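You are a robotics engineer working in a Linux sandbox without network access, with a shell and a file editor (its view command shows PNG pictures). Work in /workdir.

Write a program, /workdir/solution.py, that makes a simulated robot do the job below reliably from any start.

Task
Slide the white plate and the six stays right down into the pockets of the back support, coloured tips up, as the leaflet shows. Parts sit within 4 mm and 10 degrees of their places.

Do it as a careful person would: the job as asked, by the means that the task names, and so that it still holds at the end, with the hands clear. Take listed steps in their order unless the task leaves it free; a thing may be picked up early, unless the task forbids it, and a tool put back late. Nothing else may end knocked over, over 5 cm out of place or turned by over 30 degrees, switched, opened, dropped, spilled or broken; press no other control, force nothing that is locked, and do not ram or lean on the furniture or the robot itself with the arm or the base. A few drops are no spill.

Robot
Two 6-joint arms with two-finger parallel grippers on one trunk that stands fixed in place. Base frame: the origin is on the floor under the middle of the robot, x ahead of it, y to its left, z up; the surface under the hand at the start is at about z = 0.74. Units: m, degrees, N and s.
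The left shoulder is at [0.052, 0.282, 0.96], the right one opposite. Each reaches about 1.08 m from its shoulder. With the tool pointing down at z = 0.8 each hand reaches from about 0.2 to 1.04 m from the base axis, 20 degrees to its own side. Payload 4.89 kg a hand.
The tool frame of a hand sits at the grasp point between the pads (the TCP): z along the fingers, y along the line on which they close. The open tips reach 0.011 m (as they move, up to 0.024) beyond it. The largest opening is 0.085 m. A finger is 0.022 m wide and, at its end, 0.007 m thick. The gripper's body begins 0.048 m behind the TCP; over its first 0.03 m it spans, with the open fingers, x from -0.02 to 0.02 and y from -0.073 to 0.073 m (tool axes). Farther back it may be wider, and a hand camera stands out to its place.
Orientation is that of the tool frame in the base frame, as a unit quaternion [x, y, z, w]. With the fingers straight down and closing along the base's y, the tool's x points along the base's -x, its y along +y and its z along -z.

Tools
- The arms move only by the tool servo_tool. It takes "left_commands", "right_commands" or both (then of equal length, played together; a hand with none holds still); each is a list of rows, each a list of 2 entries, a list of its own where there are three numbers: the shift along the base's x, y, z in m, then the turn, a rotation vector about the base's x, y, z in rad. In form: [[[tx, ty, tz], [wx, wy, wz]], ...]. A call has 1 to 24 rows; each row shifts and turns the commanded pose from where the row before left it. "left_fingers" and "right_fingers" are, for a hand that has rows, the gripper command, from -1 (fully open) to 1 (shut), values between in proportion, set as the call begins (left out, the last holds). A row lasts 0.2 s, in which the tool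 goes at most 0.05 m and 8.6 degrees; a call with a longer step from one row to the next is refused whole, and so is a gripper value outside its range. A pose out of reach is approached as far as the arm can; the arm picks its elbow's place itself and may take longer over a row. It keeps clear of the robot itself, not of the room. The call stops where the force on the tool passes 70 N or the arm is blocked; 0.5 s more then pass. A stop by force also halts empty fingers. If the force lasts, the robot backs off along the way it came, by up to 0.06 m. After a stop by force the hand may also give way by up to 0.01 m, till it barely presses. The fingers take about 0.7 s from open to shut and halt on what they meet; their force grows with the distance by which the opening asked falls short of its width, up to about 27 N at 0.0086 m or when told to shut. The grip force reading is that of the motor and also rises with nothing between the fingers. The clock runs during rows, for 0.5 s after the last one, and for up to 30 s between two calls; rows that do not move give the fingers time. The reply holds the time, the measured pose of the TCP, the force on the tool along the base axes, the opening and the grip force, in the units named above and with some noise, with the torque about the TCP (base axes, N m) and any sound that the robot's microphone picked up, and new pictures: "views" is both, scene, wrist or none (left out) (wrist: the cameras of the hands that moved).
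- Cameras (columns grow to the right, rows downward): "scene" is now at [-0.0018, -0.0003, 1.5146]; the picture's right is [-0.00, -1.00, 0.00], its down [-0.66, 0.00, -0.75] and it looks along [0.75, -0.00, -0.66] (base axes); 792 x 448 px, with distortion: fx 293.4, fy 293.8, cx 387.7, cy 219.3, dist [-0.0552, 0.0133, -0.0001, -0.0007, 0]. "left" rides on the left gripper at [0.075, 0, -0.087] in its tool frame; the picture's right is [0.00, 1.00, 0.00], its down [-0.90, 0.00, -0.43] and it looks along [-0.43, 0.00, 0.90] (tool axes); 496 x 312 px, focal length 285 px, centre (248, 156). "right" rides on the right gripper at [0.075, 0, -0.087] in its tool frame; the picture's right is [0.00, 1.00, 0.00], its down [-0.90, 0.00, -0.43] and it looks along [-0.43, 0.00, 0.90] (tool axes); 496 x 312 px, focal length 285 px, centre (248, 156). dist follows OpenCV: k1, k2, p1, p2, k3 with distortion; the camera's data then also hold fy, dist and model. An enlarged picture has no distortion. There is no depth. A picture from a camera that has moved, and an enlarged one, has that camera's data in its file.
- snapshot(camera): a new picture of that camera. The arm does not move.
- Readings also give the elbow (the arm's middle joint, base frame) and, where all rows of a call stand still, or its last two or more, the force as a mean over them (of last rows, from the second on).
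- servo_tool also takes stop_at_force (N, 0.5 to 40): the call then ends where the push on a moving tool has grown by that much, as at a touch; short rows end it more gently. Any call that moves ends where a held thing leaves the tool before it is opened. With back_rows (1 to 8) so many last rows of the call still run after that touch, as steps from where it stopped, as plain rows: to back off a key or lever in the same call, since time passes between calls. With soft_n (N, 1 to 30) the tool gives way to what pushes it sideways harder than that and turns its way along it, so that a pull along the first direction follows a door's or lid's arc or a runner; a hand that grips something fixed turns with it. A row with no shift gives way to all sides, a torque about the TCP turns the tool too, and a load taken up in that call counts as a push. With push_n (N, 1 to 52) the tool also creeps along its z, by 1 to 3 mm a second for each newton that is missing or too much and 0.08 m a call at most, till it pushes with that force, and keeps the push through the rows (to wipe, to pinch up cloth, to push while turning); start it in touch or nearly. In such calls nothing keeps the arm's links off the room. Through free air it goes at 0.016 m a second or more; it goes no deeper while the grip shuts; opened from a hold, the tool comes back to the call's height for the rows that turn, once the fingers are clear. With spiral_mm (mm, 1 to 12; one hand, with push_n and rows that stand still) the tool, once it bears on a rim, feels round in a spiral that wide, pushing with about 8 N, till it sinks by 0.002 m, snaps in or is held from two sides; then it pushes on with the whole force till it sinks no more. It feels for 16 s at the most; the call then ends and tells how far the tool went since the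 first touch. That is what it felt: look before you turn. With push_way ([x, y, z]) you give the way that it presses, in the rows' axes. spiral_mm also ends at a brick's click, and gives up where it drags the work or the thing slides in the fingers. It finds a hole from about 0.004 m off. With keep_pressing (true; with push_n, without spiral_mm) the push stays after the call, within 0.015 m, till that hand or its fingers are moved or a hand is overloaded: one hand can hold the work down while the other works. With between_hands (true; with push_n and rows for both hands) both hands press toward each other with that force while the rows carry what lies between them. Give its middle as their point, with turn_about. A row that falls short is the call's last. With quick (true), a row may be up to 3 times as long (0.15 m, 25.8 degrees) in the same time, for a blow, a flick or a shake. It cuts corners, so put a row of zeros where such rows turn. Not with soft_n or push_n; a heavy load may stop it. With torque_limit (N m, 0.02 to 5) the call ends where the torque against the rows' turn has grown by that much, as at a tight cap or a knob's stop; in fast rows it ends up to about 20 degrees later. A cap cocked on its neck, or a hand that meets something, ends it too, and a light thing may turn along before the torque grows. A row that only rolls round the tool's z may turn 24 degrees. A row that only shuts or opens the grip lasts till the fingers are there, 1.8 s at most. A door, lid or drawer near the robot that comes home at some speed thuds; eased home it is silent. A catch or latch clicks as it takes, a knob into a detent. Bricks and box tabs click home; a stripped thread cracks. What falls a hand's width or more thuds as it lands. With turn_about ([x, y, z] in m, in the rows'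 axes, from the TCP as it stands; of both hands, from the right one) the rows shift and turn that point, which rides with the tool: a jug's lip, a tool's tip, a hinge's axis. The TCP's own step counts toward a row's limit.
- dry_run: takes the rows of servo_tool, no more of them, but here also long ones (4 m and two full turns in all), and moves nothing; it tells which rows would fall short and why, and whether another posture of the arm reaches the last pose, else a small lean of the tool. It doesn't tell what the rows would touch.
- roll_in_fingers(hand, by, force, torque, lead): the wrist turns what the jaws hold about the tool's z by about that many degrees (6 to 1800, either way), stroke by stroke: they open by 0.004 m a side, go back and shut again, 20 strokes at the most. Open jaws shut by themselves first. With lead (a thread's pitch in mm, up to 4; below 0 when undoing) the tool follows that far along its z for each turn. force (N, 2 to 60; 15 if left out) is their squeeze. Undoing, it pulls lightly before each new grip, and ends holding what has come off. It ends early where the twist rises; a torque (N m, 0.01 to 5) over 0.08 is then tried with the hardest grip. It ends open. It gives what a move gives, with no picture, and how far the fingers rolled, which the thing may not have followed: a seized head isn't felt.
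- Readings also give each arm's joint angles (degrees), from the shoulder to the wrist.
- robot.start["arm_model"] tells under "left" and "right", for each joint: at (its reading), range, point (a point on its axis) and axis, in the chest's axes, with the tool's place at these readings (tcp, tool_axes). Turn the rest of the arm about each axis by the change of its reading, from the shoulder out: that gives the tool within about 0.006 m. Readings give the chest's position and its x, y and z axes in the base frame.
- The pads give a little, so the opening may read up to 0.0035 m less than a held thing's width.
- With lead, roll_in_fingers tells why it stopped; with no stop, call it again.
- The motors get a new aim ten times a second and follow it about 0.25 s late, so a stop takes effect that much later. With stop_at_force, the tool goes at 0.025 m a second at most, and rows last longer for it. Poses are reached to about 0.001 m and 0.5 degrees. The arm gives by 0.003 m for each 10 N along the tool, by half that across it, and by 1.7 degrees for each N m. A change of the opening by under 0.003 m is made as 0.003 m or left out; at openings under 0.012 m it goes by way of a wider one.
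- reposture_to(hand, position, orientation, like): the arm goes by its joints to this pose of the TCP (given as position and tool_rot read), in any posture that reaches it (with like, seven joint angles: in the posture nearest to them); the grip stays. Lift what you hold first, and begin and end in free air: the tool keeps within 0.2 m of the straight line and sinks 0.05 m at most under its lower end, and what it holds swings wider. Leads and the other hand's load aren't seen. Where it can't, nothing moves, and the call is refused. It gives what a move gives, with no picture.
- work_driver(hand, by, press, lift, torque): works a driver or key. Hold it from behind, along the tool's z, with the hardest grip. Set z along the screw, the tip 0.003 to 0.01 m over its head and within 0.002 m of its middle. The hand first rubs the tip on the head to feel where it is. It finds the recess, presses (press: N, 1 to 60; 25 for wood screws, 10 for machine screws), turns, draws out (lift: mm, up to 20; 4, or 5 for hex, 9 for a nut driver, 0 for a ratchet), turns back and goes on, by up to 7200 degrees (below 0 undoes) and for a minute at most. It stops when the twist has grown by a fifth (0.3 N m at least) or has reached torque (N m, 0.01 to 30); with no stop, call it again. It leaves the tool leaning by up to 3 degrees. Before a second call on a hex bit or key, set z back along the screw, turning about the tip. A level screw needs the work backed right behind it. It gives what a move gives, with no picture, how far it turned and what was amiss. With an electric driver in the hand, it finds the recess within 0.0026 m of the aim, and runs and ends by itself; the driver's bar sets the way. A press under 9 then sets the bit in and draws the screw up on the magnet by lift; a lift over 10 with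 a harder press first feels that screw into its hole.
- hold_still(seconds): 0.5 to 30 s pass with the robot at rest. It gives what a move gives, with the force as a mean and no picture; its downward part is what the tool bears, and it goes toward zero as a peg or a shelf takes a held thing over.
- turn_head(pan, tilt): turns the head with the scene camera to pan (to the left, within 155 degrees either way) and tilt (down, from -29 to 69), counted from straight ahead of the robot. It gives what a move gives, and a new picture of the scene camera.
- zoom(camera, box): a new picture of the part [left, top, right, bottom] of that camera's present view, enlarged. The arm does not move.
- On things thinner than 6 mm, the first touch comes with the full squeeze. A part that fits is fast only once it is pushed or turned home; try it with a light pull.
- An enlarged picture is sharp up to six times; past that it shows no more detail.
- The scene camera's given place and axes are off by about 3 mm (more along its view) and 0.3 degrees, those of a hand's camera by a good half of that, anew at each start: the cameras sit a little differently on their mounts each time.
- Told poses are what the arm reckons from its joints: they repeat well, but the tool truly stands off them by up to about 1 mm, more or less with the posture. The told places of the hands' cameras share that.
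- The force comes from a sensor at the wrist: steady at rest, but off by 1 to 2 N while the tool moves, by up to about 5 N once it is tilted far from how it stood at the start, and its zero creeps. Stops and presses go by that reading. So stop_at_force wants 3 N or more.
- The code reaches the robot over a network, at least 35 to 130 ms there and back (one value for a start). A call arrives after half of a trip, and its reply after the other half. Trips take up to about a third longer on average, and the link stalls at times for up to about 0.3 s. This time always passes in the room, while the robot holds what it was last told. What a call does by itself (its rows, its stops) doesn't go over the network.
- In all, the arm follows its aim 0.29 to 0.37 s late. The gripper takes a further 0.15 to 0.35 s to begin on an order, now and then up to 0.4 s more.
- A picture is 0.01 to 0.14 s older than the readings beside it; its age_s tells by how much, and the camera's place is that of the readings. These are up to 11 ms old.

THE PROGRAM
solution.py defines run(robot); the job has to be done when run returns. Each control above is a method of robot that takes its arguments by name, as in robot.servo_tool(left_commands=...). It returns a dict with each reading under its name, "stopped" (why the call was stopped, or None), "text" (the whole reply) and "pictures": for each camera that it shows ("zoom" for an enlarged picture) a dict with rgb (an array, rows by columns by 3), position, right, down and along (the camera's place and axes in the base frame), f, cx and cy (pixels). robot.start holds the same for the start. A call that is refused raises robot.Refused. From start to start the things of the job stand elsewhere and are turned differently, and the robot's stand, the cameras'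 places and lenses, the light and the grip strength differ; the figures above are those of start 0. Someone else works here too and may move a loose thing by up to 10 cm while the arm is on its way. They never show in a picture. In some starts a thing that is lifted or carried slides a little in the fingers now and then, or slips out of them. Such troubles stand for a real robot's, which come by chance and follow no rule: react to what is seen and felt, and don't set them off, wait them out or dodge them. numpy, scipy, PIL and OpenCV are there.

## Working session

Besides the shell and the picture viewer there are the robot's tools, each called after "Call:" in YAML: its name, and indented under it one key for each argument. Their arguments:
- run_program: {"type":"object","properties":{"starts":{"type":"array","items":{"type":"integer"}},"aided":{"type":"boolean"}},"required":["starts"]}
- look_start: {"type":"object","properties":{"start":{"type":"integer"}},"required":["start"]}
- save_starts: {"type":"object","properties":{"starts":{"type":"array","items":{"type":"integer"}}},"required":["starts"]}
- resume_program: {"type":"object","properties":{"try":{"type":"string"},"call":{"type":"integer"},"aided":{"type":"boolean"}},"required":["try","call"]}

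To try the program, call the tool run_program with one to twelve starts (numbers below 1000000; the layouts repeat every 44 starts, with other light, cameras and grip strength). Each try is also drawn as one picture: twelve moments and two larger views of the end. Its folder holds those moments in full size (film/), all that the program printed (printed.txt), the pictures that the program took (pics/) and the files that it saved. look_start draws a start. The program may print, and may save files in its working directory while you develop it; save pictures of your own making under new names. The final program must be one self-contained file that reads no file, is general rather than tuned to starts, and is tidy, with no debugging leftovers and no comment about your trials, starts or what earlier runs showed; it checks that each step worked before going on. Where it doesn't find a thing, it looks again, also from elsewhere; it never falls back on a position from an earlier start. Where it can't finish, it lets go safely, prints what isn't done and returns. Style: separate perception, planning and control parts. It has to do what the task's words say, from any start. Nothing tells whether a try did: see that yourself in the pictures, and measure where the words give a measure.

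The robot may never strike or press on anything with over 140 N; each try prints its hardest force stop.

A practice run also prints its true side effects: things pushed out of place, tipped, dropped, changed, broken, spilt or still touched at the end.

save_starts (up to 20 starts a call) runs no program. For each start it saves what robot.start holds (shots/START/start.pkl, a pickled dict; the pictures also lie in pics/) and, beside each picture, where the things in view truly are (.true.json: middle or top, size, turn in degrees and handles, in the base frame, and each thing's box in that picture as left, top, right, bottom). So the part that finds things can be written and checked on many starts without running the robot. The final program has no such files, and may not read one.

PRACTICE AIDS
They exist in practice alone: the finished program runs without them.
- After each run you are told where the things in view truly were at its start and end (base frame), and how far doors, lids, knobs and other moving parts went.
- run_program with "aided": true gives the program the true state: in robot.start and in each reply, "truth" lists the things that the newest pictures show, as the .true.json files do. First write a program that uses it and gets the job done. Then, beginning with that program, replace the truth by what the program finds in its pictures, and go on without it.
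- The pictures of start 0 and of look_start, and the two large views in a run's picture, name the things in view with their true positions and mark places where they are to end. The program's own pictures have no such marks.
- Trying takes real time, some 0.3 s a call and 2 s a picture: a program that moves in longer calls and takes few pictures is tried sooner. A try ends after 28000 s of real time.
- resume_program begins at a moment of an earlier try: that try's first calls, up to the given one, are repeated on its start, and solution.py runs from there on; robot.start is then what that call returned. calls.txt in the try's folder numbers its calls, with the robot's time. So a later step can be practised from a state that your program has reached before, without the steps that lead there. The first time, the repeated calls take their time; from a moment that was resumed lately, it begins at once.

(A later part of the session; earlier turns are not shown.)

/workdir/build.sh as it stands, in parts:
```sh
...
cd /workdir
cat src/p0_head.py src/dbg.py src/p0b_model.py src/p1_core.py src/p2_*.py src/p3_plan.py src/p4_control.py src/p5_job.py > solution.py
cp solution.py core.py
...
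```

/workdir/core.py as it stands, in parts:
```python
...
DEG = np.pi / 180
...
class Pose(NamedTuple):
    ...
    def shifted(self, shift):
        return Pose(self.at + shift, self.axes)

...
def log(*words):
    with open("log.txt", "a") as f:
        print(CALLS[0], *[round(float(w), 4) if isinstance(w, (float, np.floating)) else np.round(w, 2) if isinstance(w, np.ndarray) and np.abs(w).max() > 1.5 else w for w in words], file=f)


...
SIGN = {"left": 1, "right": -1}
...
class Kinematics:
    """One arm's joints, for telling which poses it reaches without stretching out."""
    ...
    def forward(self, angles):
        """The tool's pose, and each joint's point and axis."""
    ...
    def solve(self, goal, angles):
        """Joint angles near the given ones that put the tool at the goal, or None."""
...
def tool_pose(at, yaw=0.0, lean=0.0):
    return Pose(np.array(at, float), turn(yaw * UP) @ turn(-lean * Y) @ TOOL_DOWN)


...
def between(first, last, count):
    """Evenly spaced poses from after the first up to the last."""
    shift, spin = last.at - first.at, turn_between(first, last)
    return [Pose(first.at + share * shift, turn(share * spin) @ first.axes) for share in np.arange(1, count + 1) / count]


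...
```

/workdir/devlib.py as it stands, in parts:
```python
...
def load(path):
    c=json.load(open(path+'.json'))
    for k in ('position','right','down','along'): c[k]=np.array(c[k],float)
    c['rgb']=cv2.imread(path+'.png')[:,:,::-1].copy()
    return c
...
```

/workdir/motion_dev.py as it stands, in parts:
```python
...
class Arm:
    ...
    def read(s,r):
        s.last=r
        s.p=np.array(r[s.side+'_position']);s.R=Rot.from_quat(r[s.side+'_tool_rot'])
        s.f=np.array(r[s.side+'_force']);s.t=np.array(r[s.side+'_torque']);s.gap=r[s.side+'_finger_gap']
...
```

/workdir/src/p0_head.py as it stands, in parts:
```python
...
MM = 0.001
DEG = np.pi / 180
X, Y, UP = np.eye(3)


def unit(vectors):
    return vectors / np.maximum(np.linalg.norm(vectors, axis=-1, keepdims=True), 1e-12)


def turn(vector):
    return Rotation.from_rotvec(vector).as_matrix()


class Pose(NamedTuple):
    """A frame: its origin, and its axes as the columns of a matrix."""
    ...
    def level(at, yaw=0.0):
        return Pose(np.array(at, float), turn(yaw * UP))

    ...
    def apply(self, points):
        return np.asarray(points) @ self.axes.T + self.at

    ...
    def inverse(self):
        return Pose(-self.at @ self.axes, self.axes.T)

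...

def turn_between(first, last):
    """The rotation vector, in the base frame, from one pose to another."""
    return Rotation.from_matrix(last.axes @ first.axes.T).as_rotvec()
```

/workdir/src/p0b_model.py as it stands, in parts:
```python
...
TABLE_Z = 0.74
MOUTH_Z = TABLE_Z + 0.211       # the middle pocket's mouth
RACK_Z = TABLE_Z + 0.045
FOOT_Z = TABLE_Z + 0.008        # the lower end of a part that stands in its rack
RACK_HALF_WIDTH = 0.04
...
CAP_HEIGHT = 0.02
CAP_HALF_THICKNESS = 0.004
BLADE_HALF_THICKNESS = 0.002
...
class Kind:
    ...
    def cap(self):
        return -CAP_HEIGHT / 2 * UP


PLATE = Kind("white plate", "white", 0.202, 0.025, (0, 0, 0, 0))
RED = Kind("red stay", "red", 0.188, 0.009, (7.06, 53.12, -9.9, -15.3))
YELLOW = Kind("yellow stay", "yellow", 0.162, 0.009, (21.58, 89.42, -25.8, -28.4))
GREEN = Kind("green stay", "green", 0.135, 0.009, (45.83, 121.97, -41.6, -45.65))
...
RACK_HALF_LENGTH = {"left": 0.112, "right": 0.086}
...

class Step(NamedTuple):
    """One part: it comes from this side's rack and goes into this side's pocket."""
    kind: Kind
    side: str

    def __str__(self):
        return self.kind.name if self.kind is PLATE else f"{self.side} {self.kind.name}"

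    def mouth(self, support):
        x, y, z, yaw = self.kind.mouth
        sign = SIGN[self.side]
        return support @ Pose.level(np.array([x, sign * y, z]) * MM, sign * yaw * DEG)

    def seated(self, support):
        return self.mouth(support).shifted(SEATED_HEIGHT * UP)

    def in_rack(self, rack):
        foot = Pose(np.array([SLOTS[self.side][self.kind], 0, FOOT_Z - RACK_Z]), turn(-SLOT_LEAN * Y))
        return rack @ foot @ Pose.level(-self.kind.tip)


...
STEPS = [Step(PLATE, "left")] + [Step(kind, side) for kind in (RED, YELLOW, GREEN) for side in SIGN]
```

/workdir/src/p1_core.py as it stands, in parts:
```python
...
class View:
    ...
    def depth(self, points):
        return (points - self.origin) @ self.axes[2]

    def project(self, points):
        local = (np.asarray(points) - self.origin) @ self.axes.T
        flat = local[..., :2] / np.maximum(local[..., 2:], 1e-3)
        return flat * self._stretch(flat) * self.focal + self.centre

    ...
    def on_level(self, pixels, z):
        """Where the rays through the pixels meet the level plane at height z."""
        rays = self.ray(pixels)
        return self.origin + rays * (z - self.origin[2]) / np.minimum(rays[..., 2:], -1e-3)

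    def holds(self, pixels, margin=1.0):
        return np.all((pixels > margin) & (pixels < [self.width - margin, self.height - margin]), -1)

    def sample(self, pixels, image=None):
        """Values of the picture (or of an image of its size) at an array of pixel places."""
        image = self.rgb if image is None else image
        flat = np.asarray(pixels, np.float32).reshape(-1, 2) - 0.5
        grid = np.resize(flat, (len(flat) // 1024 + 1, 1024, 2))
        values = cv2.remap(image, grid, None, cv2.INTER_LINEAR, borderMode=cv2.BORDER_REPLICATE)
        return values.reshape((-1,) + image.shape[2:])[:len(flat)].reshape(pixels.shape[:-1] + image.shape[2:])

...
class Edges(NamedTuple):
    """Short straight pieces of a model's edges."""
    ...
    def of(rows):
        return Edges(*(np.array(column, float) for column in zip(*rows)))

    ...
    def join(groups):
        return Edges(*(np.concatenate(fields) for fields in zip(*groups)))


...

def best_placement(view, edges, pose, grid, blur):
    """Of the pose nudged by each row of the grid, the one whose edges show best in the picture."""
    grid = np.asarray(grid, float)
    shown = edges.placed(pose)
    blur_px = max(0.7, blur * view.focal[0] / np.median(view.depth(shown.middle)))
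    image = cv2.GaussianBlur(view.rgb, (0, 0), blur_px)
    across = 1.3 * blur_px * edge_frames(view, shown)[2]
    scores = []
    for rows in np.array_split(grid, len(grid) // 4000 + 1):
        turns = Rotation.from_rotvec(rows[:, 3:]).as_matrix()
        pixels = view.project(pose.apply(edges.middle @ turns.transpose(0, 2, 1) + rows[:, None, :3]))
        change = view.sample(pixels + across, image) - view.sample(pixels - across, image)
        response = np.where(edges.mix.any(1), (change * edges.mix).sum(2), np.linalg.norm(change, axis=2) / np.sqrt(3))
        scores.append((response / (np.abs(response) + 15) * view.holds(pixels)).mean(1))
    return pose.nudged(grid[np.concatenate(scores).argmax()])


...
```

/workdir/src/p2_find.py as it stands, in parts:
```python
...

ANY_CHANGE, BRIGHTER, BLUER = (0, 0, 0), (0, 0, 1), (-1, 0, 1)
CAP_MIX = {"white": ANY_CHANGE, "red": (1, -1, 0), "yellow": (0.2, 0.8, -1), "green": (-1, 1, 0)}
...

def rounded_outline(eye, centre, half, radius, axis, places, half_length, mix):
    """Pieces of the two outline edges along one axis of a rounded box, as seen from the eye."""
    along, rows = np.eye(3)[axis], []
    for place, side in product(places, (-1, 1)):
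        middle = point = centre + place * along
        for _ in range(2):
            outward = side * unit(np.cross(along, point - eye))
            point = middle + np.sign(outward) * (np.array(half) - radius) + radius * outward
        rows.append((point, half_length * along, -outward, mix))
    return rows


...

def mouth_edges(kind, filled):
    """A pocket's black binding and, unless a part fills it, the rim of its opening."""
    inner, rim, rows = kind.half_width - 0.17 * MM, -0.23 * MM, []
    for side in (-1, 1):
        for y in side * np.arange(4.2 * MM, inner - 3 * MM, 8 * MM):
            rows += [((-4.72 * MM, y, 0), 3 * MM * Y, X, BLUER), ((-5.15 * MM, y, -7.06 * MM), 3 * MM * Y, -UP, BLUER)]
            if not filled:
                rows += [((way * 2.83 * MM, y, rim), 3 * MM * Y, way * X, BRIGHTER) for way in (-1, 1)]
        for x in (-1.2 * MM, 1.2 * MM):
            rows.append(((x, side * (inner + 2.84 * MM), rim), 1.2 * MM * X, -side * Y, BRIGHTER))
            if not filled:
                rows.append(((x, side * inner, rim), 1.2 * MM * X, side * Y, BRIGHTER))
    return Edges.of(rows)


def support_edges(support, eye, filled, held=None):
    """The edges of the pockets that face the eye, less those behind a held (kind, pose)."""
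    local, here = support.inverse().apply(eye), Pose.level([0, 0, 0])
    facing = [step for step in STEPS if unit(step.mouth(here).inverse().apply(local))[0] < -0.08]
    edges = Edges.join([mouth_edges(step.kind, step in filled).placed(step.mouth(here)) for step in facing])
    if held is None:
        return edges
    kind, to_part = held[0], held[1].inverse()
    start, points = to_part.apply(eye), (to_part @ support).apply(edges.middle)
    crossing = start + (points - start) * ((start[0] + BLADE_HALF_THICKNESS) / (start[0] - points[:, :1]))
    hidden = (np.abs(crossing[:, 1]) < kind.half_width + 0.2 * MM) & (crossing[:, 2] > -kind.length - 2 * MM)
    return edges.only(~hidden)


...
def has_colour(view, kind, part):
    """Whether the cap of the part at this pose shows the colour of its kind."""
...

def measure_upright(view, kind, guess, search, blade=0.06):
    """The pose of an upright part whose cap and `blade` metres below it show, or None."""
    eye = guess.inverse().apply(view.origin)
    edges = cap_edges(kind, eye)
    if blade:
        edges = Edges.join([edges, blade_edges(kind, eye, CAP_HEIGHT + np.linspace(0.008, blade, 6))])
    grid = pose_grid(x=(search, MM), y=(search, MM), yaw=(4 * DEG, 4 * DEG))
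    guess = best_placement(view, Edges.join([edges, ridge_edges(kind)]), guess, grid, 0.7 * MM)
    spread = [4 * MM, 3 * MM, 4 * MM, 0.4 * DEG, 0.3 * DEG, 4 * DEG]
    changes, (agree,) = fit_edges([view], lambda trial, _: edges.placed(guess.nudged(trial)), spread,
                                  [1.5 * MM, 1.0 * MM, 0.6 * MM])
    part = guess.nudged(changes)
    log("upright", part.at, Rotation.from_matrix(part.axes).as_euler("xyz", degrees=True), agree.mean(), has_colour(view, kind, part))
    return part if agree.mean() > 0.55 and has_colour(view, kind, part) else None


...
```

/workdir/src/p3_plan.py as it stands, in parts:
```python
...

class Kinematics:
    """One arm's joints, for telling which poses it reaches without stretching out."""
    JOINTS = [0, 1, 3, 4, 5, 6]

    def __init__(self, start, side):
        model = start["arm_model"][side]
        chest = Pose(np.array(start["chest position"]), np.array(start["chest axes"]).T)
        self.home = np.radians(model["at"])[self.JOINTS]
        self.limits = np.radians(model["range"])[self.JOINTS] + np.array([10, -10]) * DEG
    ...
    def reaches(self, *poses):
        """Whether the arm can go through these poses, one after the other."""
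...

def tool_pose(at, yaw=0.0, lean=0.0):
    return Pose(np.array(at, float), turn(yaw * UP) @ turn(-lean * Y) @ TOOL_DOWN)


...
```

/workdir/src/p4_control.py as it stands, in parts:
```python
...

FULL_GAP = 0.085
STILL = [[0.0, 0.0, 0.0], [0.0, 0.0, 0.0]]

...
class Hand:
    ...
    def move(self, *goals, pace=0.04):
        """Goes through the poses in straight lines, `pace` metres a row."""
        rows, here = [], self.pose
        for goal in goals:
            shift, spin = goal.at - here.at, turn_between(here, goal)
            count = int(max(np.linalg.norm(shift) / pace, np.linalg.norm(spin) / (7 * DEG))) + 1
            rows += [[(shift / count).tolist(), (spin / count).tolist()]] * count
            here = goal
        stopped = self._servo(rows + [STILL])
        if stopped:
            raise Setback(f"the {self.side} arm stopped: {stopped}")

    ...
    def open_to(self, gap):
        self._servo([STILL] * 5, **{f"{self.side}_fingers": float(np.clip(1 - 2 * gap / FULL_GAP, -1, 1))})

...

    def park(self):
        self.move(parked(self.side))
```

View /workdir/v/a.png

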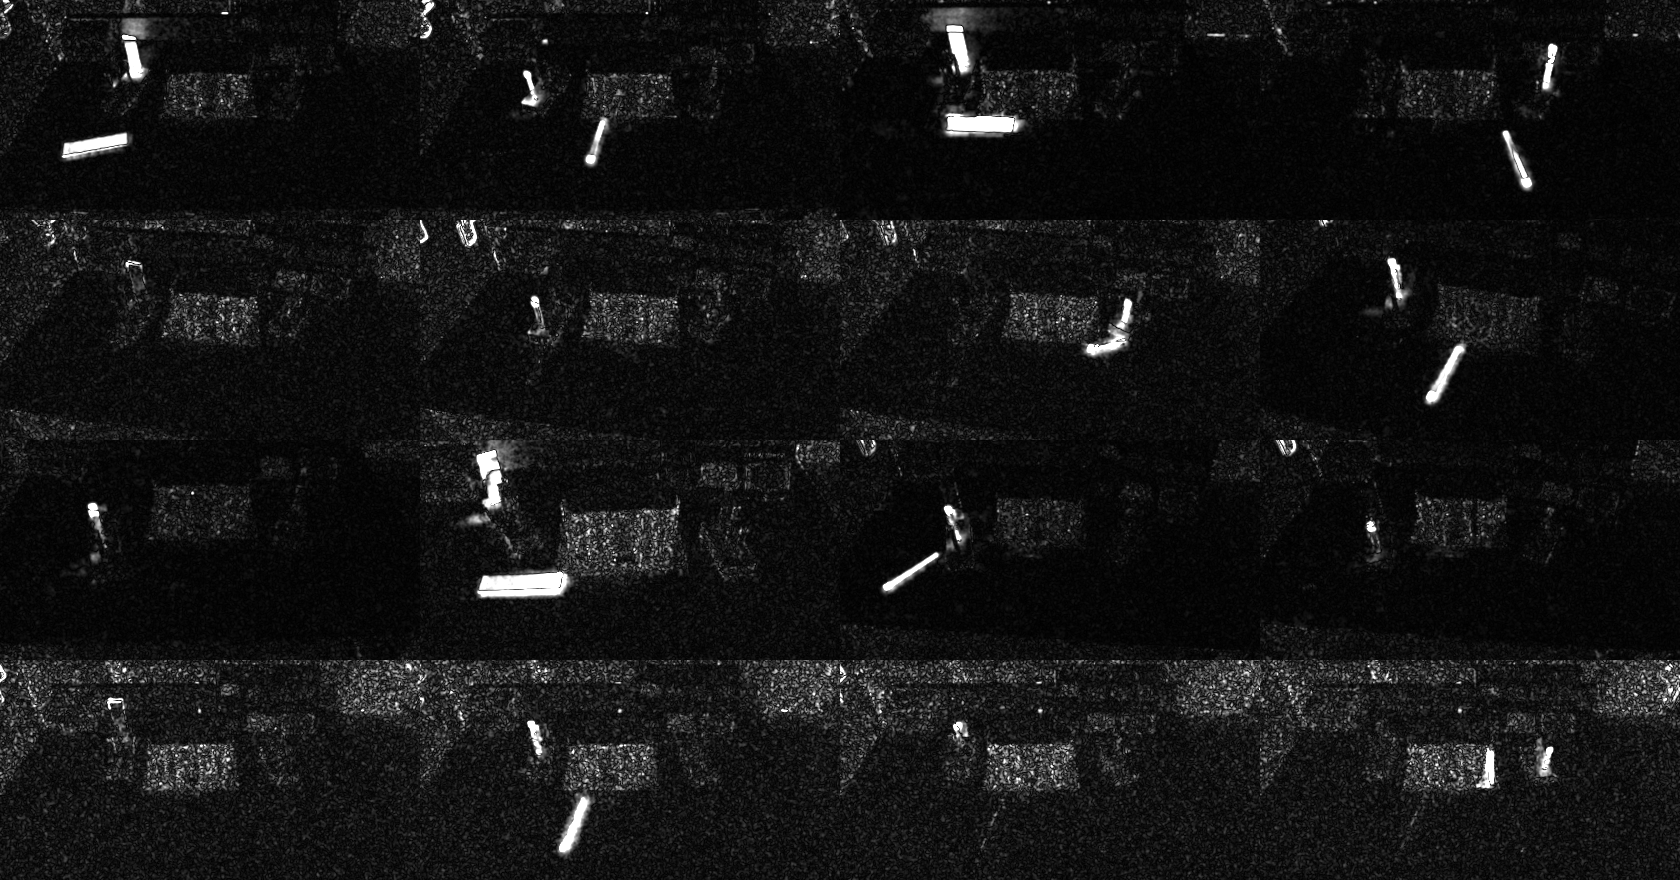

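```bash
cd /workdir && cat > t_kin.py <<'E'
from core import *
import pickle
st=pickle.load(open('shots/0/start.pkl','rb'))
print(st['arm_model']['left']['range'], st['arm_model']['left']['at'])
for side in SIGN:
  k=Kinematics(st,side);sg=SIGN[side]
  for x,y in((0.48,0.08),(0.48,0.0),(0.46,0.15)):
    for yaw in (60,70,80,90,100):
        goal=tool_pose([x,sg*y,0.761],sg*yaw*DEG,-66*DEG)
        a=k.home
        for p in between(k.tool,goal,12):
            a=k.solve(p,a)
            if a is None:break
        if a is None: print(side,x,y,yaw,None);continue
        t,P,A=k.forward(a)
        print(side,x,y,yaw,np.degrees(a).round(),P[2:].round(2).tolist())
E
python t_kin.py; grep -h "grip error" runs/015_*/log.txt | head -20; grep -h "finger_gap" runs/015_start13/calls.txt | head -3; head -c 1500 runs/015_start13/calls.txt
```

```text
[[-170.0, 170.0], [-95.0, 112.0], [0.0, 0.0], [2.0, 164.0], [-66.0, 273.0], [-170.0, 170.0], [-175.0, 175.0]] [3.39, 2.97, 0.0, 81.14, 84.15, 89.98, 3.37]
left 0.48 0.08 60 [  2.  41. 110. 105.  37.  37.] [[0.34, 0.41, 1.28], [0.53, 0.4, 0.93], [0.52, 0.27, 0.93], [0.54, 0.19, 0.82]]
left 0.48 0.08 70 [ -0.  40. 119. 121.  31.  48.] [[0.33, 0.41, 1.29], [0.48, 0.41, 0.92], [0.48, 0.29, 0.92], [0.52, 0.2, 0.82]]
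left 0.48 0.08 80 [ -2.  41. 127. 143.  26.  63.] [[0.34, 0.42, 1.28], [0.42, 0.42, 0.9], [0.43, 0.3, 0.9], [0.5, 0.21, 0.82]]
left 0.48 0.08 90 [ -2.  45. 133. 173.  24.  85.] [[0.36, 0.42, 1.26], [0.38, 0.42, 0.87], [0.38, 0.3, 0.87], [0.48, 0.21, 0.82]]
left 0.48 0.08 100 [ -2.  53. 135. 206.  25. 110.] [[0.4, 0.42, 1.22], [0.34, 0.42, 0.83], [0.35, 0.29, 0.83], [0.46, 0.21, 0.82]]
left 0.48 0.0 60 [ 10.  44. 107. 114.  31.  48.] [[0.35, 0.36, 1.27], [0.53, 0.33, 0.92], [0.51, 0.21, 0.92], [0.54, 0.11, 0.82]]
left 0.48 0.0 70 [  9.  44. 116. 136.  26.  64.] [[0.35, 0.37, 1.27], [0.48, 0.35, 0.9], [0.47, 0.22, 0.9], [0.52, 0.12, 0.82]]
left 0.48 0.0 80 [  8.  47. 123. 165.  24.  86.] [[0.37, 0.37, 1.25], [0.44, 0.36, 0.87], [0.42, 0.23, 0.87], [0.5, 0.13, 0.82]]
left 0.48 0.0 90 [  9.  52. 126. 197.  25. 110.] [[0.39, 0.36, 1.22], [0.4, 0.36, 0.83], [0.39, 0.24, 0.83], [0.48, 0.13, 0.82]]
left 0.48 0.0 100 [ 10.  57. 127. 221.  31. 132.] [[0.41, 0.35, 1.19], [0.38, 0.36, 0.8], [0.36, 0.23, 0.8], [0.46, 0.13, 0.82]]
left 0.46 0.15 60 [ -6.  39. 115. 101.  43.  29.] [[0.33, 0.44, 1.29], [0.5, 0.46, 0.94], [0.51, 0.33, 0.94], [0.52, 0.26, 0.82]]
left 0.46 0.15 70 [ -9.  37. 123. 112.  37.  37.] [[0.31, 0.45, 1.3], [0.45, 0.47, 0.93], [0.47, 0.35, 0.93], [0.5, 0.27, 0.82]]
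left 0.46 0.15 80 [-11.  36. 130. 128.  31.  47.] [[0.31, 0.46, 1.3], [0.4, 0.48, 0.92], [0.42, 0.35, 0.92], [0.48, 0.28, 0.82]]
left 0.46 0.15 90 [-12.  38. 138. 150.  27.  61.] [[0.32, 0.47, 1.29], [0.34, 0.48, 0.9], [0.37, 0.35, 0.9], [0.46, 0.28, 0.82]]
left 0.46 0.15 100 [-13.  45. 144. 182.  24.  82.] [[0.36, 0.48, 1.26], [0.3, 0.47, 0.87], [0.32, 0.34, 0.87], [0.44, 0.28, 0.82]]
right 0.48 0.08 60 [  2.  42. 110. 105.  37.  37.] [[0.34, -0.41, 1.28], [0.53, -0.4, 0.93], [0.52, -0.27, 0.93], [0.54, -0.19, 0.82]]
right 0.48 0.08 70 [ -0.  40. 119. 121.  31.  48.] [[0.33, -0.41, 1.29], [0.48, -0.41, 0.92], [0.48, -0.29, 0.92], [0.52, -0.2, 0.82]]
right 0.48 0.08 80 [ -1.  41. 126. 143.  26.  63.] [[0.34, -0.42, 1.28], [0.42, -0.42, 0.9], [0.43, -0.3, 0.9], [0.5, -0.21, 0.82]]
right 0.48 0.08 90 [ -2.  45. 133. 173.  24.  85.] [[0.36, -0.42, 1.26], [0.38, -0.42, 0.87], [0.38, -0.3, 0.87], [0.48, -0.21, 0.82]]
right 0.48 0.08 100 [ -2.  53. 135. 206.  25. 110.] [[0.4, -0.42, 1.22], [0.34, -0.42, 0.83], [0.35, -0.29, 0.83], [0.46, -0.21, 0.82]]
right 0.48 0.0 60 [ 10.  44. 107. 114.  31.  48.] [[0.35, -0.36, 1.26], [0.53, -0.33, 0.92], [0.51, -0.21, 0.92], [0.54, -0.11, 0.82]]
right 0.48 0.0 70 [  9.  44. 116. 136.  26.  64.] [[0.35, -0.37, 1.27], [0.48, -0.35, 0.9], [0.47, -0.22, 0.9], [0.52, -0.12, 0.82]]
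right 0.48 0.0 80 [  8.  47. 122. 165.  24.  86.] [[0.37, -0.37, 1.25], [0.44, -0.36, 0.87], [0.42, -0.23, 0.87], [0.5, -0.13, 0.82]]
right 0.48 0.0 90 [  9.  52. 126. 197.  25. 110.] [[0.39, -0.36, 1.22], [0.41, -0.36, 0.83], [0.39, -0.24, 0.83], [0.48, -0.13, 0.82]]
right 0.48 0.0 100 [ 10.  57. 127. 221.  31. 132.] [[0.41, -0.35, 1.19], [0.38, -0.36, 0.8], [0.36, -0.23, 0.8], [0.46, -0.13, 0.82]]
right 0.46 0.15 60 [ -6.  39. 115. 101.  43.  29.] [[0.33, -0.44, 1.29], [0.5, -0.46, 0.94], [0.51, -0.33, 0.94], [0.52, -0.26, 0.82]]
right 0.46 0.15 70 [ -9.  37. 123. 112.  37.  37.] [[0.31, -0.45, 1.3], [0.45, -0.47, 0.93], [0.47, -0.35, 0.93], [0.5, -0.27, 0.82]]
right 0.46 0.15 80 [-11.  36. 130. 128.  31.  47.] [[0.31, -0.46, 1.3], [0.4, -0.48, 0.92], [0.42, -0.35, 0.92], [0.48, -0.28, 0.82]]
right 0.46 0.15 90 [-12.  38. 138. 150.  27.  62.] [[0.32, -0.47, 1.29], [0.34, -0.48, 0.9], [0.37, -0.35, 0.9], [0.46, -0.28, 0.82]]
right 0.46 0.15 100 [-13.  45. 144. 182.  24.  82.] [[0.35, -0.48, 1.26], [0.3, -0.47, 0.87], [0.33, -0.35, 0.87], [0.44, -0.28, 0.82]]
26 grip error [ 1.269 -0.747  0.407]
63 grip error [-0.81  0.24  0.21]
100 grip error [-0.496  0.115  0.279]
137 grip error [ 0.295 -1.015  1.367]
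174 grip error [-0.687  0.351 -0.328]
210 grip error [-0.586 -0.52   0.652]
246 grip error [-0.487  0.093 -0.305]
26 grip error [ 0.318 -0.542  0.513]
26 grip error [ 0.341  0.633 -0.378]
63 grip error [ 0.607 -0.638  0.468]
100 grip error [ 0.213 -0.04  -0.376]
138 grip error [-0.542 -0.057 -0.095]
174 grip error [-0.181 -0.406 -0.15 ]
210 grip error [-0.361 -0.201 -0.609]
246 grip error [-0.236  0.958  0.362]
26 grip error [0.339 0.535 0.473]
63 grip error [-0.443  0.062  0.047]
100 grip error [ 0.32  -0.233 -0.488]
137 grip error [-0.068 -0.207 -0.023]
173 grip error [ 0.589  0.12  -0.146]
1 2.4 s servo_tool
2 5.0 s servo_tool
3 5.1 s snapshot
4 5.2 s zoom
5 5.5 s snapshot
6 5.7 s zoom
7 8.8 s servo_tool
8 9.0 s snapshot
9 9.1 s zoom
10 12.4 s servo_tool
11 16.2 s servo_tool
12 16.4 s snapshot
13 16.5 s zoom
14 20.6 s servo_tool
15 20.8 s snapshot
16 21.0 s zoom
17 23.2 s servo_tool
18 26.8 s servo_tool
19 26.9 s snapshot
20 27.1 s zoom
21 28.3 s servo_tool
22 28.4 s snapshot
23 28.6 s zoom
24 31.2 s servo_tool
25 31.4 s snapshot
26 31.5 s zoom
27 33.9 s servo_tool
28 35.9 s servo_tool
29 38.3 s servo_tool
30 41.5 s servo_tool
31 41.7 s snapshot
32 42.0 s snapshot
33 42.2 s zoom
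```

```bash
cd /workdir && python - <<'E'
import re
def sub(path, old, new):
    s=open(path).read(); assert s.count(old)==1,(path,old,s.count(old)); open(path,'w').write(s.replace(old,new))
sub('src/p1_core.py','return Edges(*(np.concatenate(fields) for fields in zip(*groups)))','return Edges(*(np.concatenate(fields, axis=-2) for fields in zip(*groups)))')
s=open('src/p2_find.py').read()
a=s.index('def rounded_outline'); b=s.index('def mouth_edges')
s=s[:a]+'''def rounded_outline(eye, centre, half, radius, axis, places, half_length, mix, sides=(-1, 1)):
    """Pieces of the outline edges along one axis of a rounded box, as seen from an eye or a stack of eyes."""
    along = np.eye(3)[axis]
    middle = point = centre + np.repeat(places, np.shape(sides)[-1])[:, None] * along
    side = np.tile(sides, len(places))[..., None]
    for _ in range(2):
        outward = side * unit(np.cross(along, point - eye[..., None, :]))
        point = middle + np.sign(outward) * (np.array(half) - radius) + radius * outward
    return Edges(*np.broadcast_arrays(point, half_length * along, -outward, np.array(mix, float)))


def cap_edges(kind, eye, sides=True):
    half, mix = (CAP_HALF_THICKNESS, kind.half_width, CAP_HEIGHT / 2), CAP_MIX[kind.colour]
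    span = kind.half_width - 3 * MM
    groups = [rounded_outline(eye, kind.cap, half, 3 * MM, 1, span * QUARTERS, span / 4, mix)]
    if sides:
        groups.append(rounded_outline(eye, kind.cap, half, 3 * MM, 2, np.array([-4.5, 0, 4.5]) * MM, 2 * MM, mix))
    return Edges.join(groups)


def ridge_edges(kind):
    """Where an upright cap's shaded near face rounds off into its lit top."""
    span = kind.half_width - 3 * MM
    return Edges.of([((-3.7 * MM, y, -1.8 * MM), span / 4 * Y, UP, (0.3, 0.4, 0.3)) for y in span * QUARTERS])


def blade_edges(kind, eye, depths, mix=ANY_CHANGE):
    """The blade's two long edges, at these distances below the part's top."""
    half = (BLADE_HALF_THICKNESS, kind.half_width - MM, kind.length / 2)
    return rounded_outline(eye, kind.tip / 2, half, 0.7 * MM, 2, kind.length / 2 - np.asarray(depths), 2 * MM, mix)


def tip_edges(kind, eye, mix):
    half = (BLADE_HALF_THICKNESS, kind.half_width - MM, kind.length / 2)
    span = kind.half_width - 4.5 * MM
    return rounded_outline(eye, kind.tip / 2, half, 0.7 * MM, 1, span * QUARTERS, span / 4, mix, -np.sign(eye[..., :1]))


'''+s[b:]
s=s.replace('''ANY_CHANGE, BRIGHTER''','''QUARTERS = np.array([-0.75, -0.25, 0.25, 0.75])
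ANY_CHANGE, BRIGHTER''',1)
s=s.replace('''    guess = best_placement(view, Edges.join([edges, ridge_edges(kind)]), guess, grid, 0.7 * MM)''','''    marks = Edges.join([edges, ridge_edges(kind)]) if is_upright(guess) else edges
    guess = best_placement(view, marks, guess, grid, 0.7 * MM)''')
s=s.replace('''def measure_upright(view, kind, guess, search, blade=0.06):
    """The pose of an upright part whose cap and `blade` metres below it show, or None."""
    eye = guess.inverse().apply(view.origin)
    edges = cap_edges(kind, eye)
    if blade:
        edges = Edges.join([edges, blade_edges(kind, eye, CAP_HEIGHT + np.linspace(0.008, blade, 6))])
''','''def measure_cap(view, kind, guess, search):
    """The pose of a part from a close view of its cap and the top of its blade, or None."""
    eye = guess.inverse().apply(view.origin)
    edges = Edges.join([cap_edges(kind, eye), blade_edges(kind, eye, CAP_HEIGHT + np.linspace(0.008, 0.06, 6))])
''')
open('src/p2_find.py','w').write(s)
sub('src/p0b_model.py','''class Step(NamedTuple):''','''def is_upright(part):
    return part.axes[2, 2] > np.cos(45 * DEG)


class Step(NamedTuple):''')
sub('src/p0_head.py','''def turn_between(first, last):''','''ORIGIN = Pose.level([0, 0, 0])


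def turn_between(first, last):''')
for f in ('src/p2_find.py','src/p3_plan.py'):
    s=open(f).read().replace('Pose.level([0, 0, 0])','ORIGIN'); open(f,'w').write(s)
E
cat > src/p2_lost.py <<'E'
# ======================================================================================
# Perception: a part that has slipped out of the fingers
#
# Pictures from before and after the fall tell roughly where it lies; close views from
# above then give its pose. A crowd is a Pose of stacked arrays, with frames in mid-part.
# ======================================================================================

class Changes:
    """What differs between two sets of pictures that were taken from nearly the same places."""

    def __init__(self, before, after):
        self.views, self.masks, near = after, [], np.ones((2, 2), np.uint8)
        for old, new in zip(before, after):
            pixels = np.stack(np.meshgrid(np.arange(new.width), np.arange(new.height)), -1) + 0.5
            was = cv2.GaussianBlur(old.sample(old.project(new.on_level(pixels, TABLE_Z))), (0, 0), 0.8)
            now = cv2.GaussianBlur(new.rgb, (0, 0), 0.8)
            now *= np.median((was + 1) / (now + 1), axis=(0, 1))
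            excess = np.maximum(now - cv2.dilate(was, near), cv2.erode(was, near) - now).max(2)
            self.masks.append(cv2.GaussianBlur(np.clip(excess / 8 - 0.8, 0, 1), (0, 0), 1.5))

    def at(self, points):
        """From 0 to 1, how surely something has come or gone at these points; one view may be blocked."""
        pixels = [view.project(points) for view in self.views]
        values = [view.sample(at, mask) * view.holds(at) for view, mask, at in zip(self.views, self.masks, pixels)]
        return np.sort(np.stack(values, -1)) @ [0.3, 0.5, 0.2]

    def explain(self, kind, part):
        """Wipes out the changes that a part at this pose accounts for."""
        corners = kind.tip / 2 + np.array(list(product((-1, 1), repeat=3))) * (kind.half_size + 5 * MM)
        for view, mask in zip(self.views, self.masks):
            cv2.fillConvexPoly(mask, cv2.convexHull(view.project(part.apply(corners)).astype(np.int32)), 0)

    def height_in_pocket(self, mouth):
        """How far something new stands out of a pocket's mouth."""
        heights = np.arange(0.008, 0.2, 0.004)
        count = np.argmin(np.append(self.at(mouth.at + heights[:, None] * UP) > 0.35, False))
        return heights[count - 1] if count else 0.0


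def crowd_points(crowd, points):
    return points @ crowd.axes.transpose(0, 2, 1) + crowd.at[:, None]


def scattered(crowd, spread, count):
    """The crowd, filled up to `count` with copies shifted along and turned about their own axes."""
    picks = np.resize(np.arange(len(crowd.at)), count)
    noise = RANDOM.normal(size=(count, 6)) * RANDOM.uniform(size=(count, 1)) * spread
    noise[:len(crowd.at)] = 0
    axes = crowd.axes[picks]
    return Pose(crowd.at[picks] + (axes @ noise[:, :3, None])[..., 0], axes @ turn(noise[:, 3:]))


def fittest(crowd, scores, count):
    picks = np.argsort(-scores)[:count]
    return Pose(crowd.at[picks], crowd.axes[picks])


def sinking(kind, crowd):
    """How far each part of the crowd reaches below the table's top; below 0 if it is off the table."""
    return TABLE_Z - crowd.at[:, 2] + np.abs(crowd.axes[:, 2]) @ (kind.half_size - 2 * MM)


def spot_lost(changes, kind):
    """A rough pose of a part that would account for the changes, either end up, or None."""
    grid = np.mgrid[0.3:1.1:0.006, -0.62:0.62:0.006, TABLE_Z + 0.004:MOUTH_Z + 0.03:0.008].reshape(3, -1).T
    values = changes.at(grid)
    likely = grid[values > 0.6 * values.max()]
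    if len(likely) < 2:
        return None
    body = np.array([(0, y, z) for y in (-0.8, 0, 0.8) for z in np.linspace(-0.95, 0.95, 12)]) * kind.half_size

    def score(crowd):
        sunk = sinking(kind, crowd)
        return changes.at(crowd_points(crowd, body)).mean(1) - np.maximum(30 * sunk, -sunk)

    ends = RANDOM.choice(likely, (2, 8000))
    along = unit(ends[0] - ends[1] + MM * RANDOM.normal(size=ends[0].shape))
    across = unit(np.cross(along, UP + RANDOM.normal(size=along.shape) / 2))
    crowd = Pose(ends.mean(0), np.stack([np.cross(across, along), across, along], -1))
    for scale in np.geomspace(1, 0.15, 8):
        spread = scale * np.array([10 * MM, 10 * MM, 25 * MM, 10 * DEG, 10 * DEG, 60 * DEG])
        crowd = scattered(fittest(crowd, score(crowd), 60), spread, 1500)
    scores = score(crowd)
    log("spot", scores.max(), crowd.at[scores.argmax()], crowd.axes[scores.argmax()][:, 2], len(likely))
    if scores.max() < 0.12:
        return None
    return Pose(crowd.at[scores.argmax()], crowd.axes[scores.argmax()]) @ Pose.level(-kind.tip / 2)


def part_edges(kind, eye):
    """A whole part's outline, in its own frame."""
    mix = BRIGHTER if kind is PLATE else ANY_CHANGE
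    depths = np.linspace(CAP_HEIGHT + 0.008, kind.length - 0.008, 10)
    return Edges.join([cap_edges(kind, eye), tip_edges(kind, eye, mix), blade_edges(kind, eye, depths, mix)])


def outline_scores(views, kind, crowd, blur):
    """From 0 to 1, how well the outline of each part of the crowd shows in the views."""
    total = 0.0
    for view in views:
        edges = part_edges(kind, ((view.origin - crowd.at)[:, None] @ crowd.axes)[:, 0] + kind.tip / 2)
        image = cv2.GaussianBlur(view.rgb, (0, 0), max(0.7, blur * view.focal[0] / view.depth(crowd.at[0])))
        inner, outer = (view.project(crowd_points(crowd, edges.middle - kind.tip / 2 + way * blur * edges.toward))
                        for way in (1.3, -1.3))
        total += (edge_merit(view.sample(inner, image) - view.sample(outer, image), edges.mix) * view.holds(inner)).mean(1)
    return total / len(views) - 30 * np.maximum(sinking(kind, crowd), 0)


def measure_loose(views, kind, rough):
    """The pose of a part near a rough one, with its cap at either end, or None."""
    results = []
    for half_turns in (0, 1):
        middle = rough @ Pose(kind.tip / 2, turn(half_turns * np.pi * X))
        crowd = scattered(Pose(middle.at[None], middle.axes[None]), [10 * MM, 10 * MM, 15 * MM, 6 * DEG, 6 * DEG, 90 * DEG], 5000)
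        for blur in np.geomspace(3.5 * MM, 0.6 * MM, 10):
            crowd = fittest(crowd, outline_scores(views, kind, crowd, blur), 50)
            crowd = scattered(crowd, blur * np.array([1.5, 1.5, 2, 15, 15, 250]), 1000)
        scores = outline_scores(views, kind, crowd, blur)
        results.append((scores.max(), Pose(crowd.at[scores.argmax()], crowd.axes[scores.argmax()]) @ Pose.level(-kind.tip / 2)))
    score, part = max(results, key=lambda result: result[0])
    coloured = [has_colour(view, kind, part) for view in views]
    log("loose", np.array([r[0] for r in results]), part.at, part.axes[:, 2], part.axes[:, 1], coloured)
    return part if score > 0.3 and any(coloured) else None


E
python - <<'E'
def sub(path, old, new):
    s=open(path).read(); assert s.count(old)==1,(path,old,s.count(old)); open(path,'w').write(s.replace(old,new))
sub('/workdir/src/p1_core.py','''        response = np.where(edges.mix.any(1), (change * edges.mix).sum(2), np.linalg.norm(change, axis=2) / np.sqrt(3))
        scores.append((response / (np.abs(response) + 15) * view.holds(pixels)).mean(1))''','''        scores.append((edge_merit(change, edges.mix) * view.holds(pixels)).mean(1))''')
sub('/workdir/src/p1_core.py','''def best_placement(''','''def edge_merit(change, mix):
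    """From -1 to 1, how well the changes of colour across edges suit them."""
    response = np.where(mix.any(-1), (change * mix).sum(-1), np.linalg.norm(change, axis=-1) / np.sqrt(3))
    return response / (np.abs(response) + 15)


def best_placement(''')
sub('/workdir/src/p0b_model.py','''        return -CAP_HEIGHT / 2 * UP
''','''        return -CAP_HEIGHT / 2 * UP

    @property
    def half_size(self):
        return np.array([CAP_HALF_THICKNESS, self.half_width, self.length / 2])
''')
sub('/workdir/src/p0_head.py','''X, Y, UP = np.eye(3)
''','''X, Y, UP = np.eye(3)
RANDOM = np.random.default_rng(0)
''')
E
```

```text
(no output)
```

```bash
cd /workdir && python - <<'E'
s=open('src/p3_plan.py').read()
a=s.index('class Kinematics'); b=s.index('def tool_pose')
kin=s[a:b]
head='''# ======================================================================================
# Planning: tool poses, and whether an arm reaches them without touching anything
#
# A part is held by the two edges of its cap with the tool leaning forward, so that the
# hand's camera sees the whole blade and the pocket under its tip. A grip is the tool's
# pose in the frame of the part.
# ======================================================================================

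TOOL_DOWN = np.diag([-1.0, 1.0, -1.0])
CAMERA_AT = np.array([0.075, 0, -0.087])
FULL_GAP = 0.085
FINGER_REACH = 0.024            # from the TCP to the tips of nearly shut fingers
FINGER_HALF_WIDTH = 0.011
GRIP_DEPTH = 0.010              # from the TCP to the middle of a held cap
STAND_OFF = 0.075               # from where a part is looked at before it is taken
CARRY_Z = MOUTH_Z + 0.04        # a carried tip clears everything at this height
CRUISE_Z = 1.07                 # and an empty hand at this one
RELEASE_HEIGHT = 0.016          # above its seat, a part's cap is as low as the fingers can follow
LEANS = np.array([16, 19, 22]) * DEG
STEEPEST_LEAN = 24 * DEG


'''
rest='''class Obstacles:
    """The table, the support, the racks and the other parts, while one step is under way."""
    FORM_CENTRE, FORM_RADII, FORM_TOP = np.array([0.106, 0, 0]), np.array([0.103, 0.145]), MOUTH_Z + 0.006

    def __init__(self, support, racks, step):
        self.form = support @ Pose.level(self.FORM_CENTRE)
        self.boxes = [(self.form.shifted((TABLE_Z - MOUTH_Z) * UP), (0.094, 0.165, 0.013))]
        self.boxes += [(rack.shifted((TABLE_Z - RACK_Z) * UP), (RACK_HALF_LENGTH[side], RACK_HALF_WIDTH, RACK_Z - TABLE_Z))
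                       for side, rack in racks.items()]
        for other in STEPS:
            middle, size = Pose.level(other.kind.tip / 2), other.kind.half_size
            top = other.seated(support) if other in step.earlier else other.mouth(support)
            self.boxes.append((top @ middle, size + [MM, 2 * MM, 0]))
            if other in step.later and other.side in racks:
                self.boxes.append((other.in_rack(racks[other.side]) @ middle, size))

    def clear(self, poses, balls, margin):
        """Whether the balls (x, y, z, radius), carried to each pose, stay `margin` beside everything or above it."""
        points = np.array([pose.apply(balls[:, :3]) for pose in poses])
        flat = self.form.inverse().apply(points)[..., :2] / (self.FORM_RADII + margin)
        beside = (np.linalg.norm(flat, axis=-1) - 1) / np.linalg.norm(unit(flat) / self.FORM_RADII, axis=-1)
        gaps = [points[..., 2] - TABLE_Z, np.maximum(beside, points[..., 2] - self.FORM_TOP)]
        for pose, half in self.boxes:
            outside = np.abs(pose.inverse().apply(points)) - half - [margin, margin, 0]
            gaps.append(np.linalg.norm(np.maximum(outside, 0), axis=-1))
        return (np.min(gaps, axis=0) > balls[:, 3] + 0.5 * MM).all()


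def finger_reach(gap):
    """From the TCP to the finger tips, which swing on arcs."""
    return FINGER_REACH - 0.057 * (1 - np.sqrt(1 - (gap / 0.114 - 0.103) ** 2))


def hand_balls(*gaps):
    """Balls (x, y, z, radius) that fill the wrist, the camera and the fingers at these openings."""
    balls = [(*CAMERA_AT, 0.04), (0, 0, -0.11, 0.042), (0, 0, -0.16, 0.05), (0, 0, -0.21, 0.06), (0, 0, -0.27, 0.06)]
    for gap, side in product(gaps, (-1, 1)):
        tip = finger_reach(gap)
        for x in (-1, 0, 1):
            balls += [(x * FINGER_HALF_WIDTH, side * (gap / 2 + y), tip, 0) for y in (0, 0.007)]
            balls += [(x * 0.0075, side * (gap / 2 + 0.004), tip - z, 0.004) for z in np.arange(0.005, 0.04, 0.007)]
        balls += [(0, side * (gap / 2 + 0.012), tip - 0.042, 0.013), (0, side * (0.02 + 0.38 * gap), -0.045, 0.02),
                  (0, side * 0.05, -0.07, 0.02), (0, side * 0.02, -0.068, 0.02)]
    return np.array(balls)


def part_balls(kind):
    return np.array([(0, y * kind.half_width, -z, 0.005) for y in (-1, 0, 1) for z in np.linspace(0, kind.length, 20)])


def between(first, last, count):
    """Evenly spaced poses from after the first up to the last; the wrist never winds past a half turn."""
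    shift, swing = last.at - first.at, (last.yaw - first.yaw) * UP
    tilt = turn_between(first, Pose(last.at, turn(-swing) @ last.axes))
    return [Pose(first.at + share * shift, turn(share * swing) @ turn(share * tilt) @ first.axes)
            for share in np.arange(1, count + 1) / count]


def tool_pose(at, yaw=0.0, lean=0.0):
    return Pose(np.array(at, float), turn(yaw * UP) @ turn(-lean * Y) @ TOOL_DOWN)


def parked(side):
    """Where a hand waits, clear of the work and of the head's view, with the table in its own."""
    return tool_pose([0.45, SIGN[side] * 0.36, 1.27])


def backed_off(tool, distance):
    return tool.shifted(-distance * tool.axes[:, 2])


def approach(tool):
    """Tool poses from cruising height down to a little before a grip, and on to it."""
    ready = backed_off(tool, STAND_OFF)
    above = ready.shifted(max(0.02, CRUISE_Z - ready.at[2]) * UP)
    return [above, *between(above, ready, 6), *between(ready, tool, 4)]


def with_tip_at(kind, tip, yaw, tilt=0.0):
    """The pose of a part by its lower end; `tilt` brings its cap toward the tool's side."""
    return Pose(np.array(tip, float), turn(yaw * UP) @ turn(-tilt * Y)) @ Pose.level(-kind.tip)


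def over_mouth(kind, mouth, height, before=0.0):
    """The pose of an upright part with its tip over a pocket's mouth, or a little before it."""
    return with_tip_at(kind, mouth.apply([-before, 0, height]), mouth.yaw)


def carry_route(step, support):
    """Poses of a part on its way round the front of the support to just before its pocket."""
    mouth = step.mouth(support)
    corner = support.apply([-0.03, SIGN[step.side] * 0.19, CARRY_Z - MOUTH_Z])
    return [with_tip_at(step.kind, corner, mouth.yaw), over_mouth(step.kind, mouth, 0.035, before=0.03)]


def lying(cap, yaw):
    """The pose of a part that lies flat on the table with its cap toward `yaw`."""
    return Pose(np.array([*cap[:2], TABLE_Z + CAP_HALF_THICKNESS]), turn(yaw * UP) @ turn(90 * DEG * Y))


def laid_out(side, support):
    """How a part lies on the free table so that this side's hand can come at its cap from low down."""
    return lying([support.at[0] - 0.175, SIGN[side] * 0.14], SIGN[side] * 70 * DEG)


def lookouts(kinematics, point):
    """Three tool poses from which the hand's camera looks down on a point."""
    height = CRUISE_Z + 0.085
    for back in np.arange(0, 0.5, 0.05):
        poses = [tool_pose([point[0] - before, point[1] + aside, height],
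                           lean=np.arctan2(before, height - point[2]) - 17 * DEG) @ Pose.level(-CAMERA_AT)
                 for before, aside in ((back + 0.05, 0.09), (back + 0.05, -0.09), (back + 0.17, 0))]
        if kinematics.reaches(*poses):
            return poses
    return []


class Take(NamedTuple):
    """How a part is taken by its cap and stood upright at carrying height."""
    part: Pose
    grip: Pose
    opening: float
    tilt: float


def cap_grips(kind):
    """Grips on the middle of the pads, then on their leading corners for a cap that has something behind it."""
    grips = [backed_off(tool_pose(kind.cap, lean=lean), GRIP_DEPTH) for lean in LEANS]
    corner = Pose.level([FINGER_HALF_WIDTH, 0, -finger_reach(2 * kind.half_width)])
    return grips + [tool_pose([x * MM, 0, -0.018], lean=STEEPEST_LEAN) @ corner for x in (3.0, 1.5, 0.0, -1.5)]


def lift_route(kind, part, tilt):
    """Poses of a part as it is drawn free, and upright at carrying height."""
    free = part.shifted((RACK_Z - FOOT_Z + 0.012) * unit(UP + part.axes[:, 2]))
    return free, with_tip_at(kind, [*part.apply(kind.tip - 0.005 * X)[:2], CARRY_Z], part.yaw, tilt)


def plan_take(kinematics, obstacles, kind, part):
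    """The first way of taking a part by its cap for which there is room and reach, or None."""
    width = 2 * kind.half_width
    faces = sorted([part, part @ Pose.level([0, 0, 0], np.pi)], key=lambda pose: abs(pose.yaw))
    for margin, part, grip, spare in product((2 * MM, 0), faces, cap_grips(kind), (0.026, 0.012)):
        way_in = approach(part @ grip)
        if abs(part.yaw) < 130 * DEG and obstacles.clear(way_in, hand_balls(width, width + spare), margin):
            for tilt in np.array([2, 12, 22, 32]) * DEG:
                free, high = (pose @ grip for pose in lift_route(kind, part, tilt))
                if kinematics.reaches(*way_in[::2], free, *between(free, high, 3)):
                    return Take(part, grip, width + spare, tilt)
    return None


class Relay(NamedTuple):
    """How a fallen part is picked up from above and laid flat elsewhere."""
    tool: Pose
    width: float
    opening: float
    route: list


def overhead_grips(kind, part):
    """Ways to grip across a lying part, the surest first: the part's frame turned face up, a grip, its width."""
    level = part @ Pose.level([0, 0, 0], np.arctan2(-part.axes[2, 1], -part.axes[2, 0]))
    roll = np.arctan2(part.axes[:, 0] @ level.axes[:, 1], part.axes[:, 0] @ level.axes[:, 0])
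    quarters = round(roll / (90 * DEG))
    width = 2 * (CAP_HALF_THICKNESS if quarters % 2 else kind.half_width)
    frames = [level @ Pose.level([0, 0, 0], share * (roll - quarters * 90 * DEG)) for share in (1, 0)]
    places = [CAP_HEIGHT / 2] + sorted(np.arange(0.03, kind.length, 0.015), key=lambda place: abs(place - kind.length / 2))
    for place, tilt, frame, spin in product(places, np.array([0, 15, -15, 30, -30]) * DEG, frames, (0, np.pi)):
        tips = tool_pose(-place * UP, lean=90 * DEG + tilt) @ Pose.level([0, 0, 0], spin)
        yield frame, backed_off(tips, finger_reach(width)), width


def plan_relay(kinematics, obstacles, kind, part, goal):
    """The first way of moving a fallen part to the lying pose `goal` for which there is room and reach, or None."""
    for (margin, spare), (frame, grip, width) in product(((4 * MM, 0.02), (1.5 * MM, 0.008)), overhead_grips(kind, part)):
        hand = hand_balls(width, width + spare)
        depths = np.arange(0.01, -0.0005, -0.001)
        if abs((frame @ grip).yaw) > 130 * DEG or not obstacles.clear(approach(frame @ grip), hand, margin):
            continue
        grip = next(grip.shifted(depth * X) for depth in depths
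                    if obstacles.clear([frame @ grip.shifted(depth * X)], hand, margin))
        tool, down = frame @ grip, goal @ grip
        if width < 2 * kind.half_width:     # held by its faces, it is let go on the slant and falls flat
            down = (goal @ Pose.level([0, 0, 0], 45 * DEG) @ grip).shifted(0.018 * UP)
        load = part_balls(kind)
        load[:, :3] = grip.inverse().apply(load[:, :3])
        for height in (0.03, 0.08, 0.16, 0.28):
            route = [tool.shifted(height * UP), down.shifted((tool.at[2] + height - down.at[2]) * UP), down]
            path = [route[0], *between(route[0], route[1], 20)]
            if obstacles.clear(path, np.vstack([hand, load]), margin) and kinematics.reaches(*approach(tool)[::2], *path[::4], down):
                return Relay(tool, width, width + spare, route)
    return None


'''
open('src/p3_plan.py','w').write(head+kin+rest)
def sub(path, old, new):
    s=open(path).read(); assert s.count(old)==1,(path,old,s.count(old)); open(path,'w').write(s.replace(old,new))
sub('src/p0b_model.py','''    def mouth(self, support):''','''    @property
    def earlier(self):
        return STEPS[:STEPS.index(self)]

    @property
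    def later(self):
        return STEPS[STEPS.index(self) + 1:]

    def mouth(self, support):''')
sub('src/p4_control.py','FULL_GAP = 0.085\n','')
sub('src/p4_control.py','''        rows, here = [], self.pose
        for goal in goals:
            shift, spin = goal.at - here.at, turn_between(here, goal)
            count = int(max(np.linalg.norm(shift) / pace, np.linalg.norm(spin) / (7 * DEG))) + 1
            rows += [[(shift / count).tolist(), (spin / count).tolist()]] * count
            here = goal
        stopped''','''        poses = [self.pose]
        for goal in goals:
            here = poses[-1]
            angle = 8 * np.linalg.norm(turn_between(here, between(here, goal, 8)[0]))
            poses += between(here, goal, int(max(np.linalg.norm(goal.at - here.at) / pace, angle / (7 * DEG))) + 1)
        rows = [[(last.at - first.at).tolist(), turn_between(first, last).tolist()] for first, last in zip(poses, poses[1:])]
        stopped''')
sub('src/p4_control.py','''    def park(self):
        self.move(parked(self.side))''','''    def park(self):
        self.move(parked(self.side))
        if self.gap < FULL_GAP - 5 * MM:
            self.open_to(FULL_GAP)''')
E
sed -n '/^class Hand/,$p' src/p4_control.py | head -5
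```

```text
class Hand:
    """One arm with its gripper and camera."""

    def __init__(self, robot, side):
        self.robot, self.side = robot, side
```

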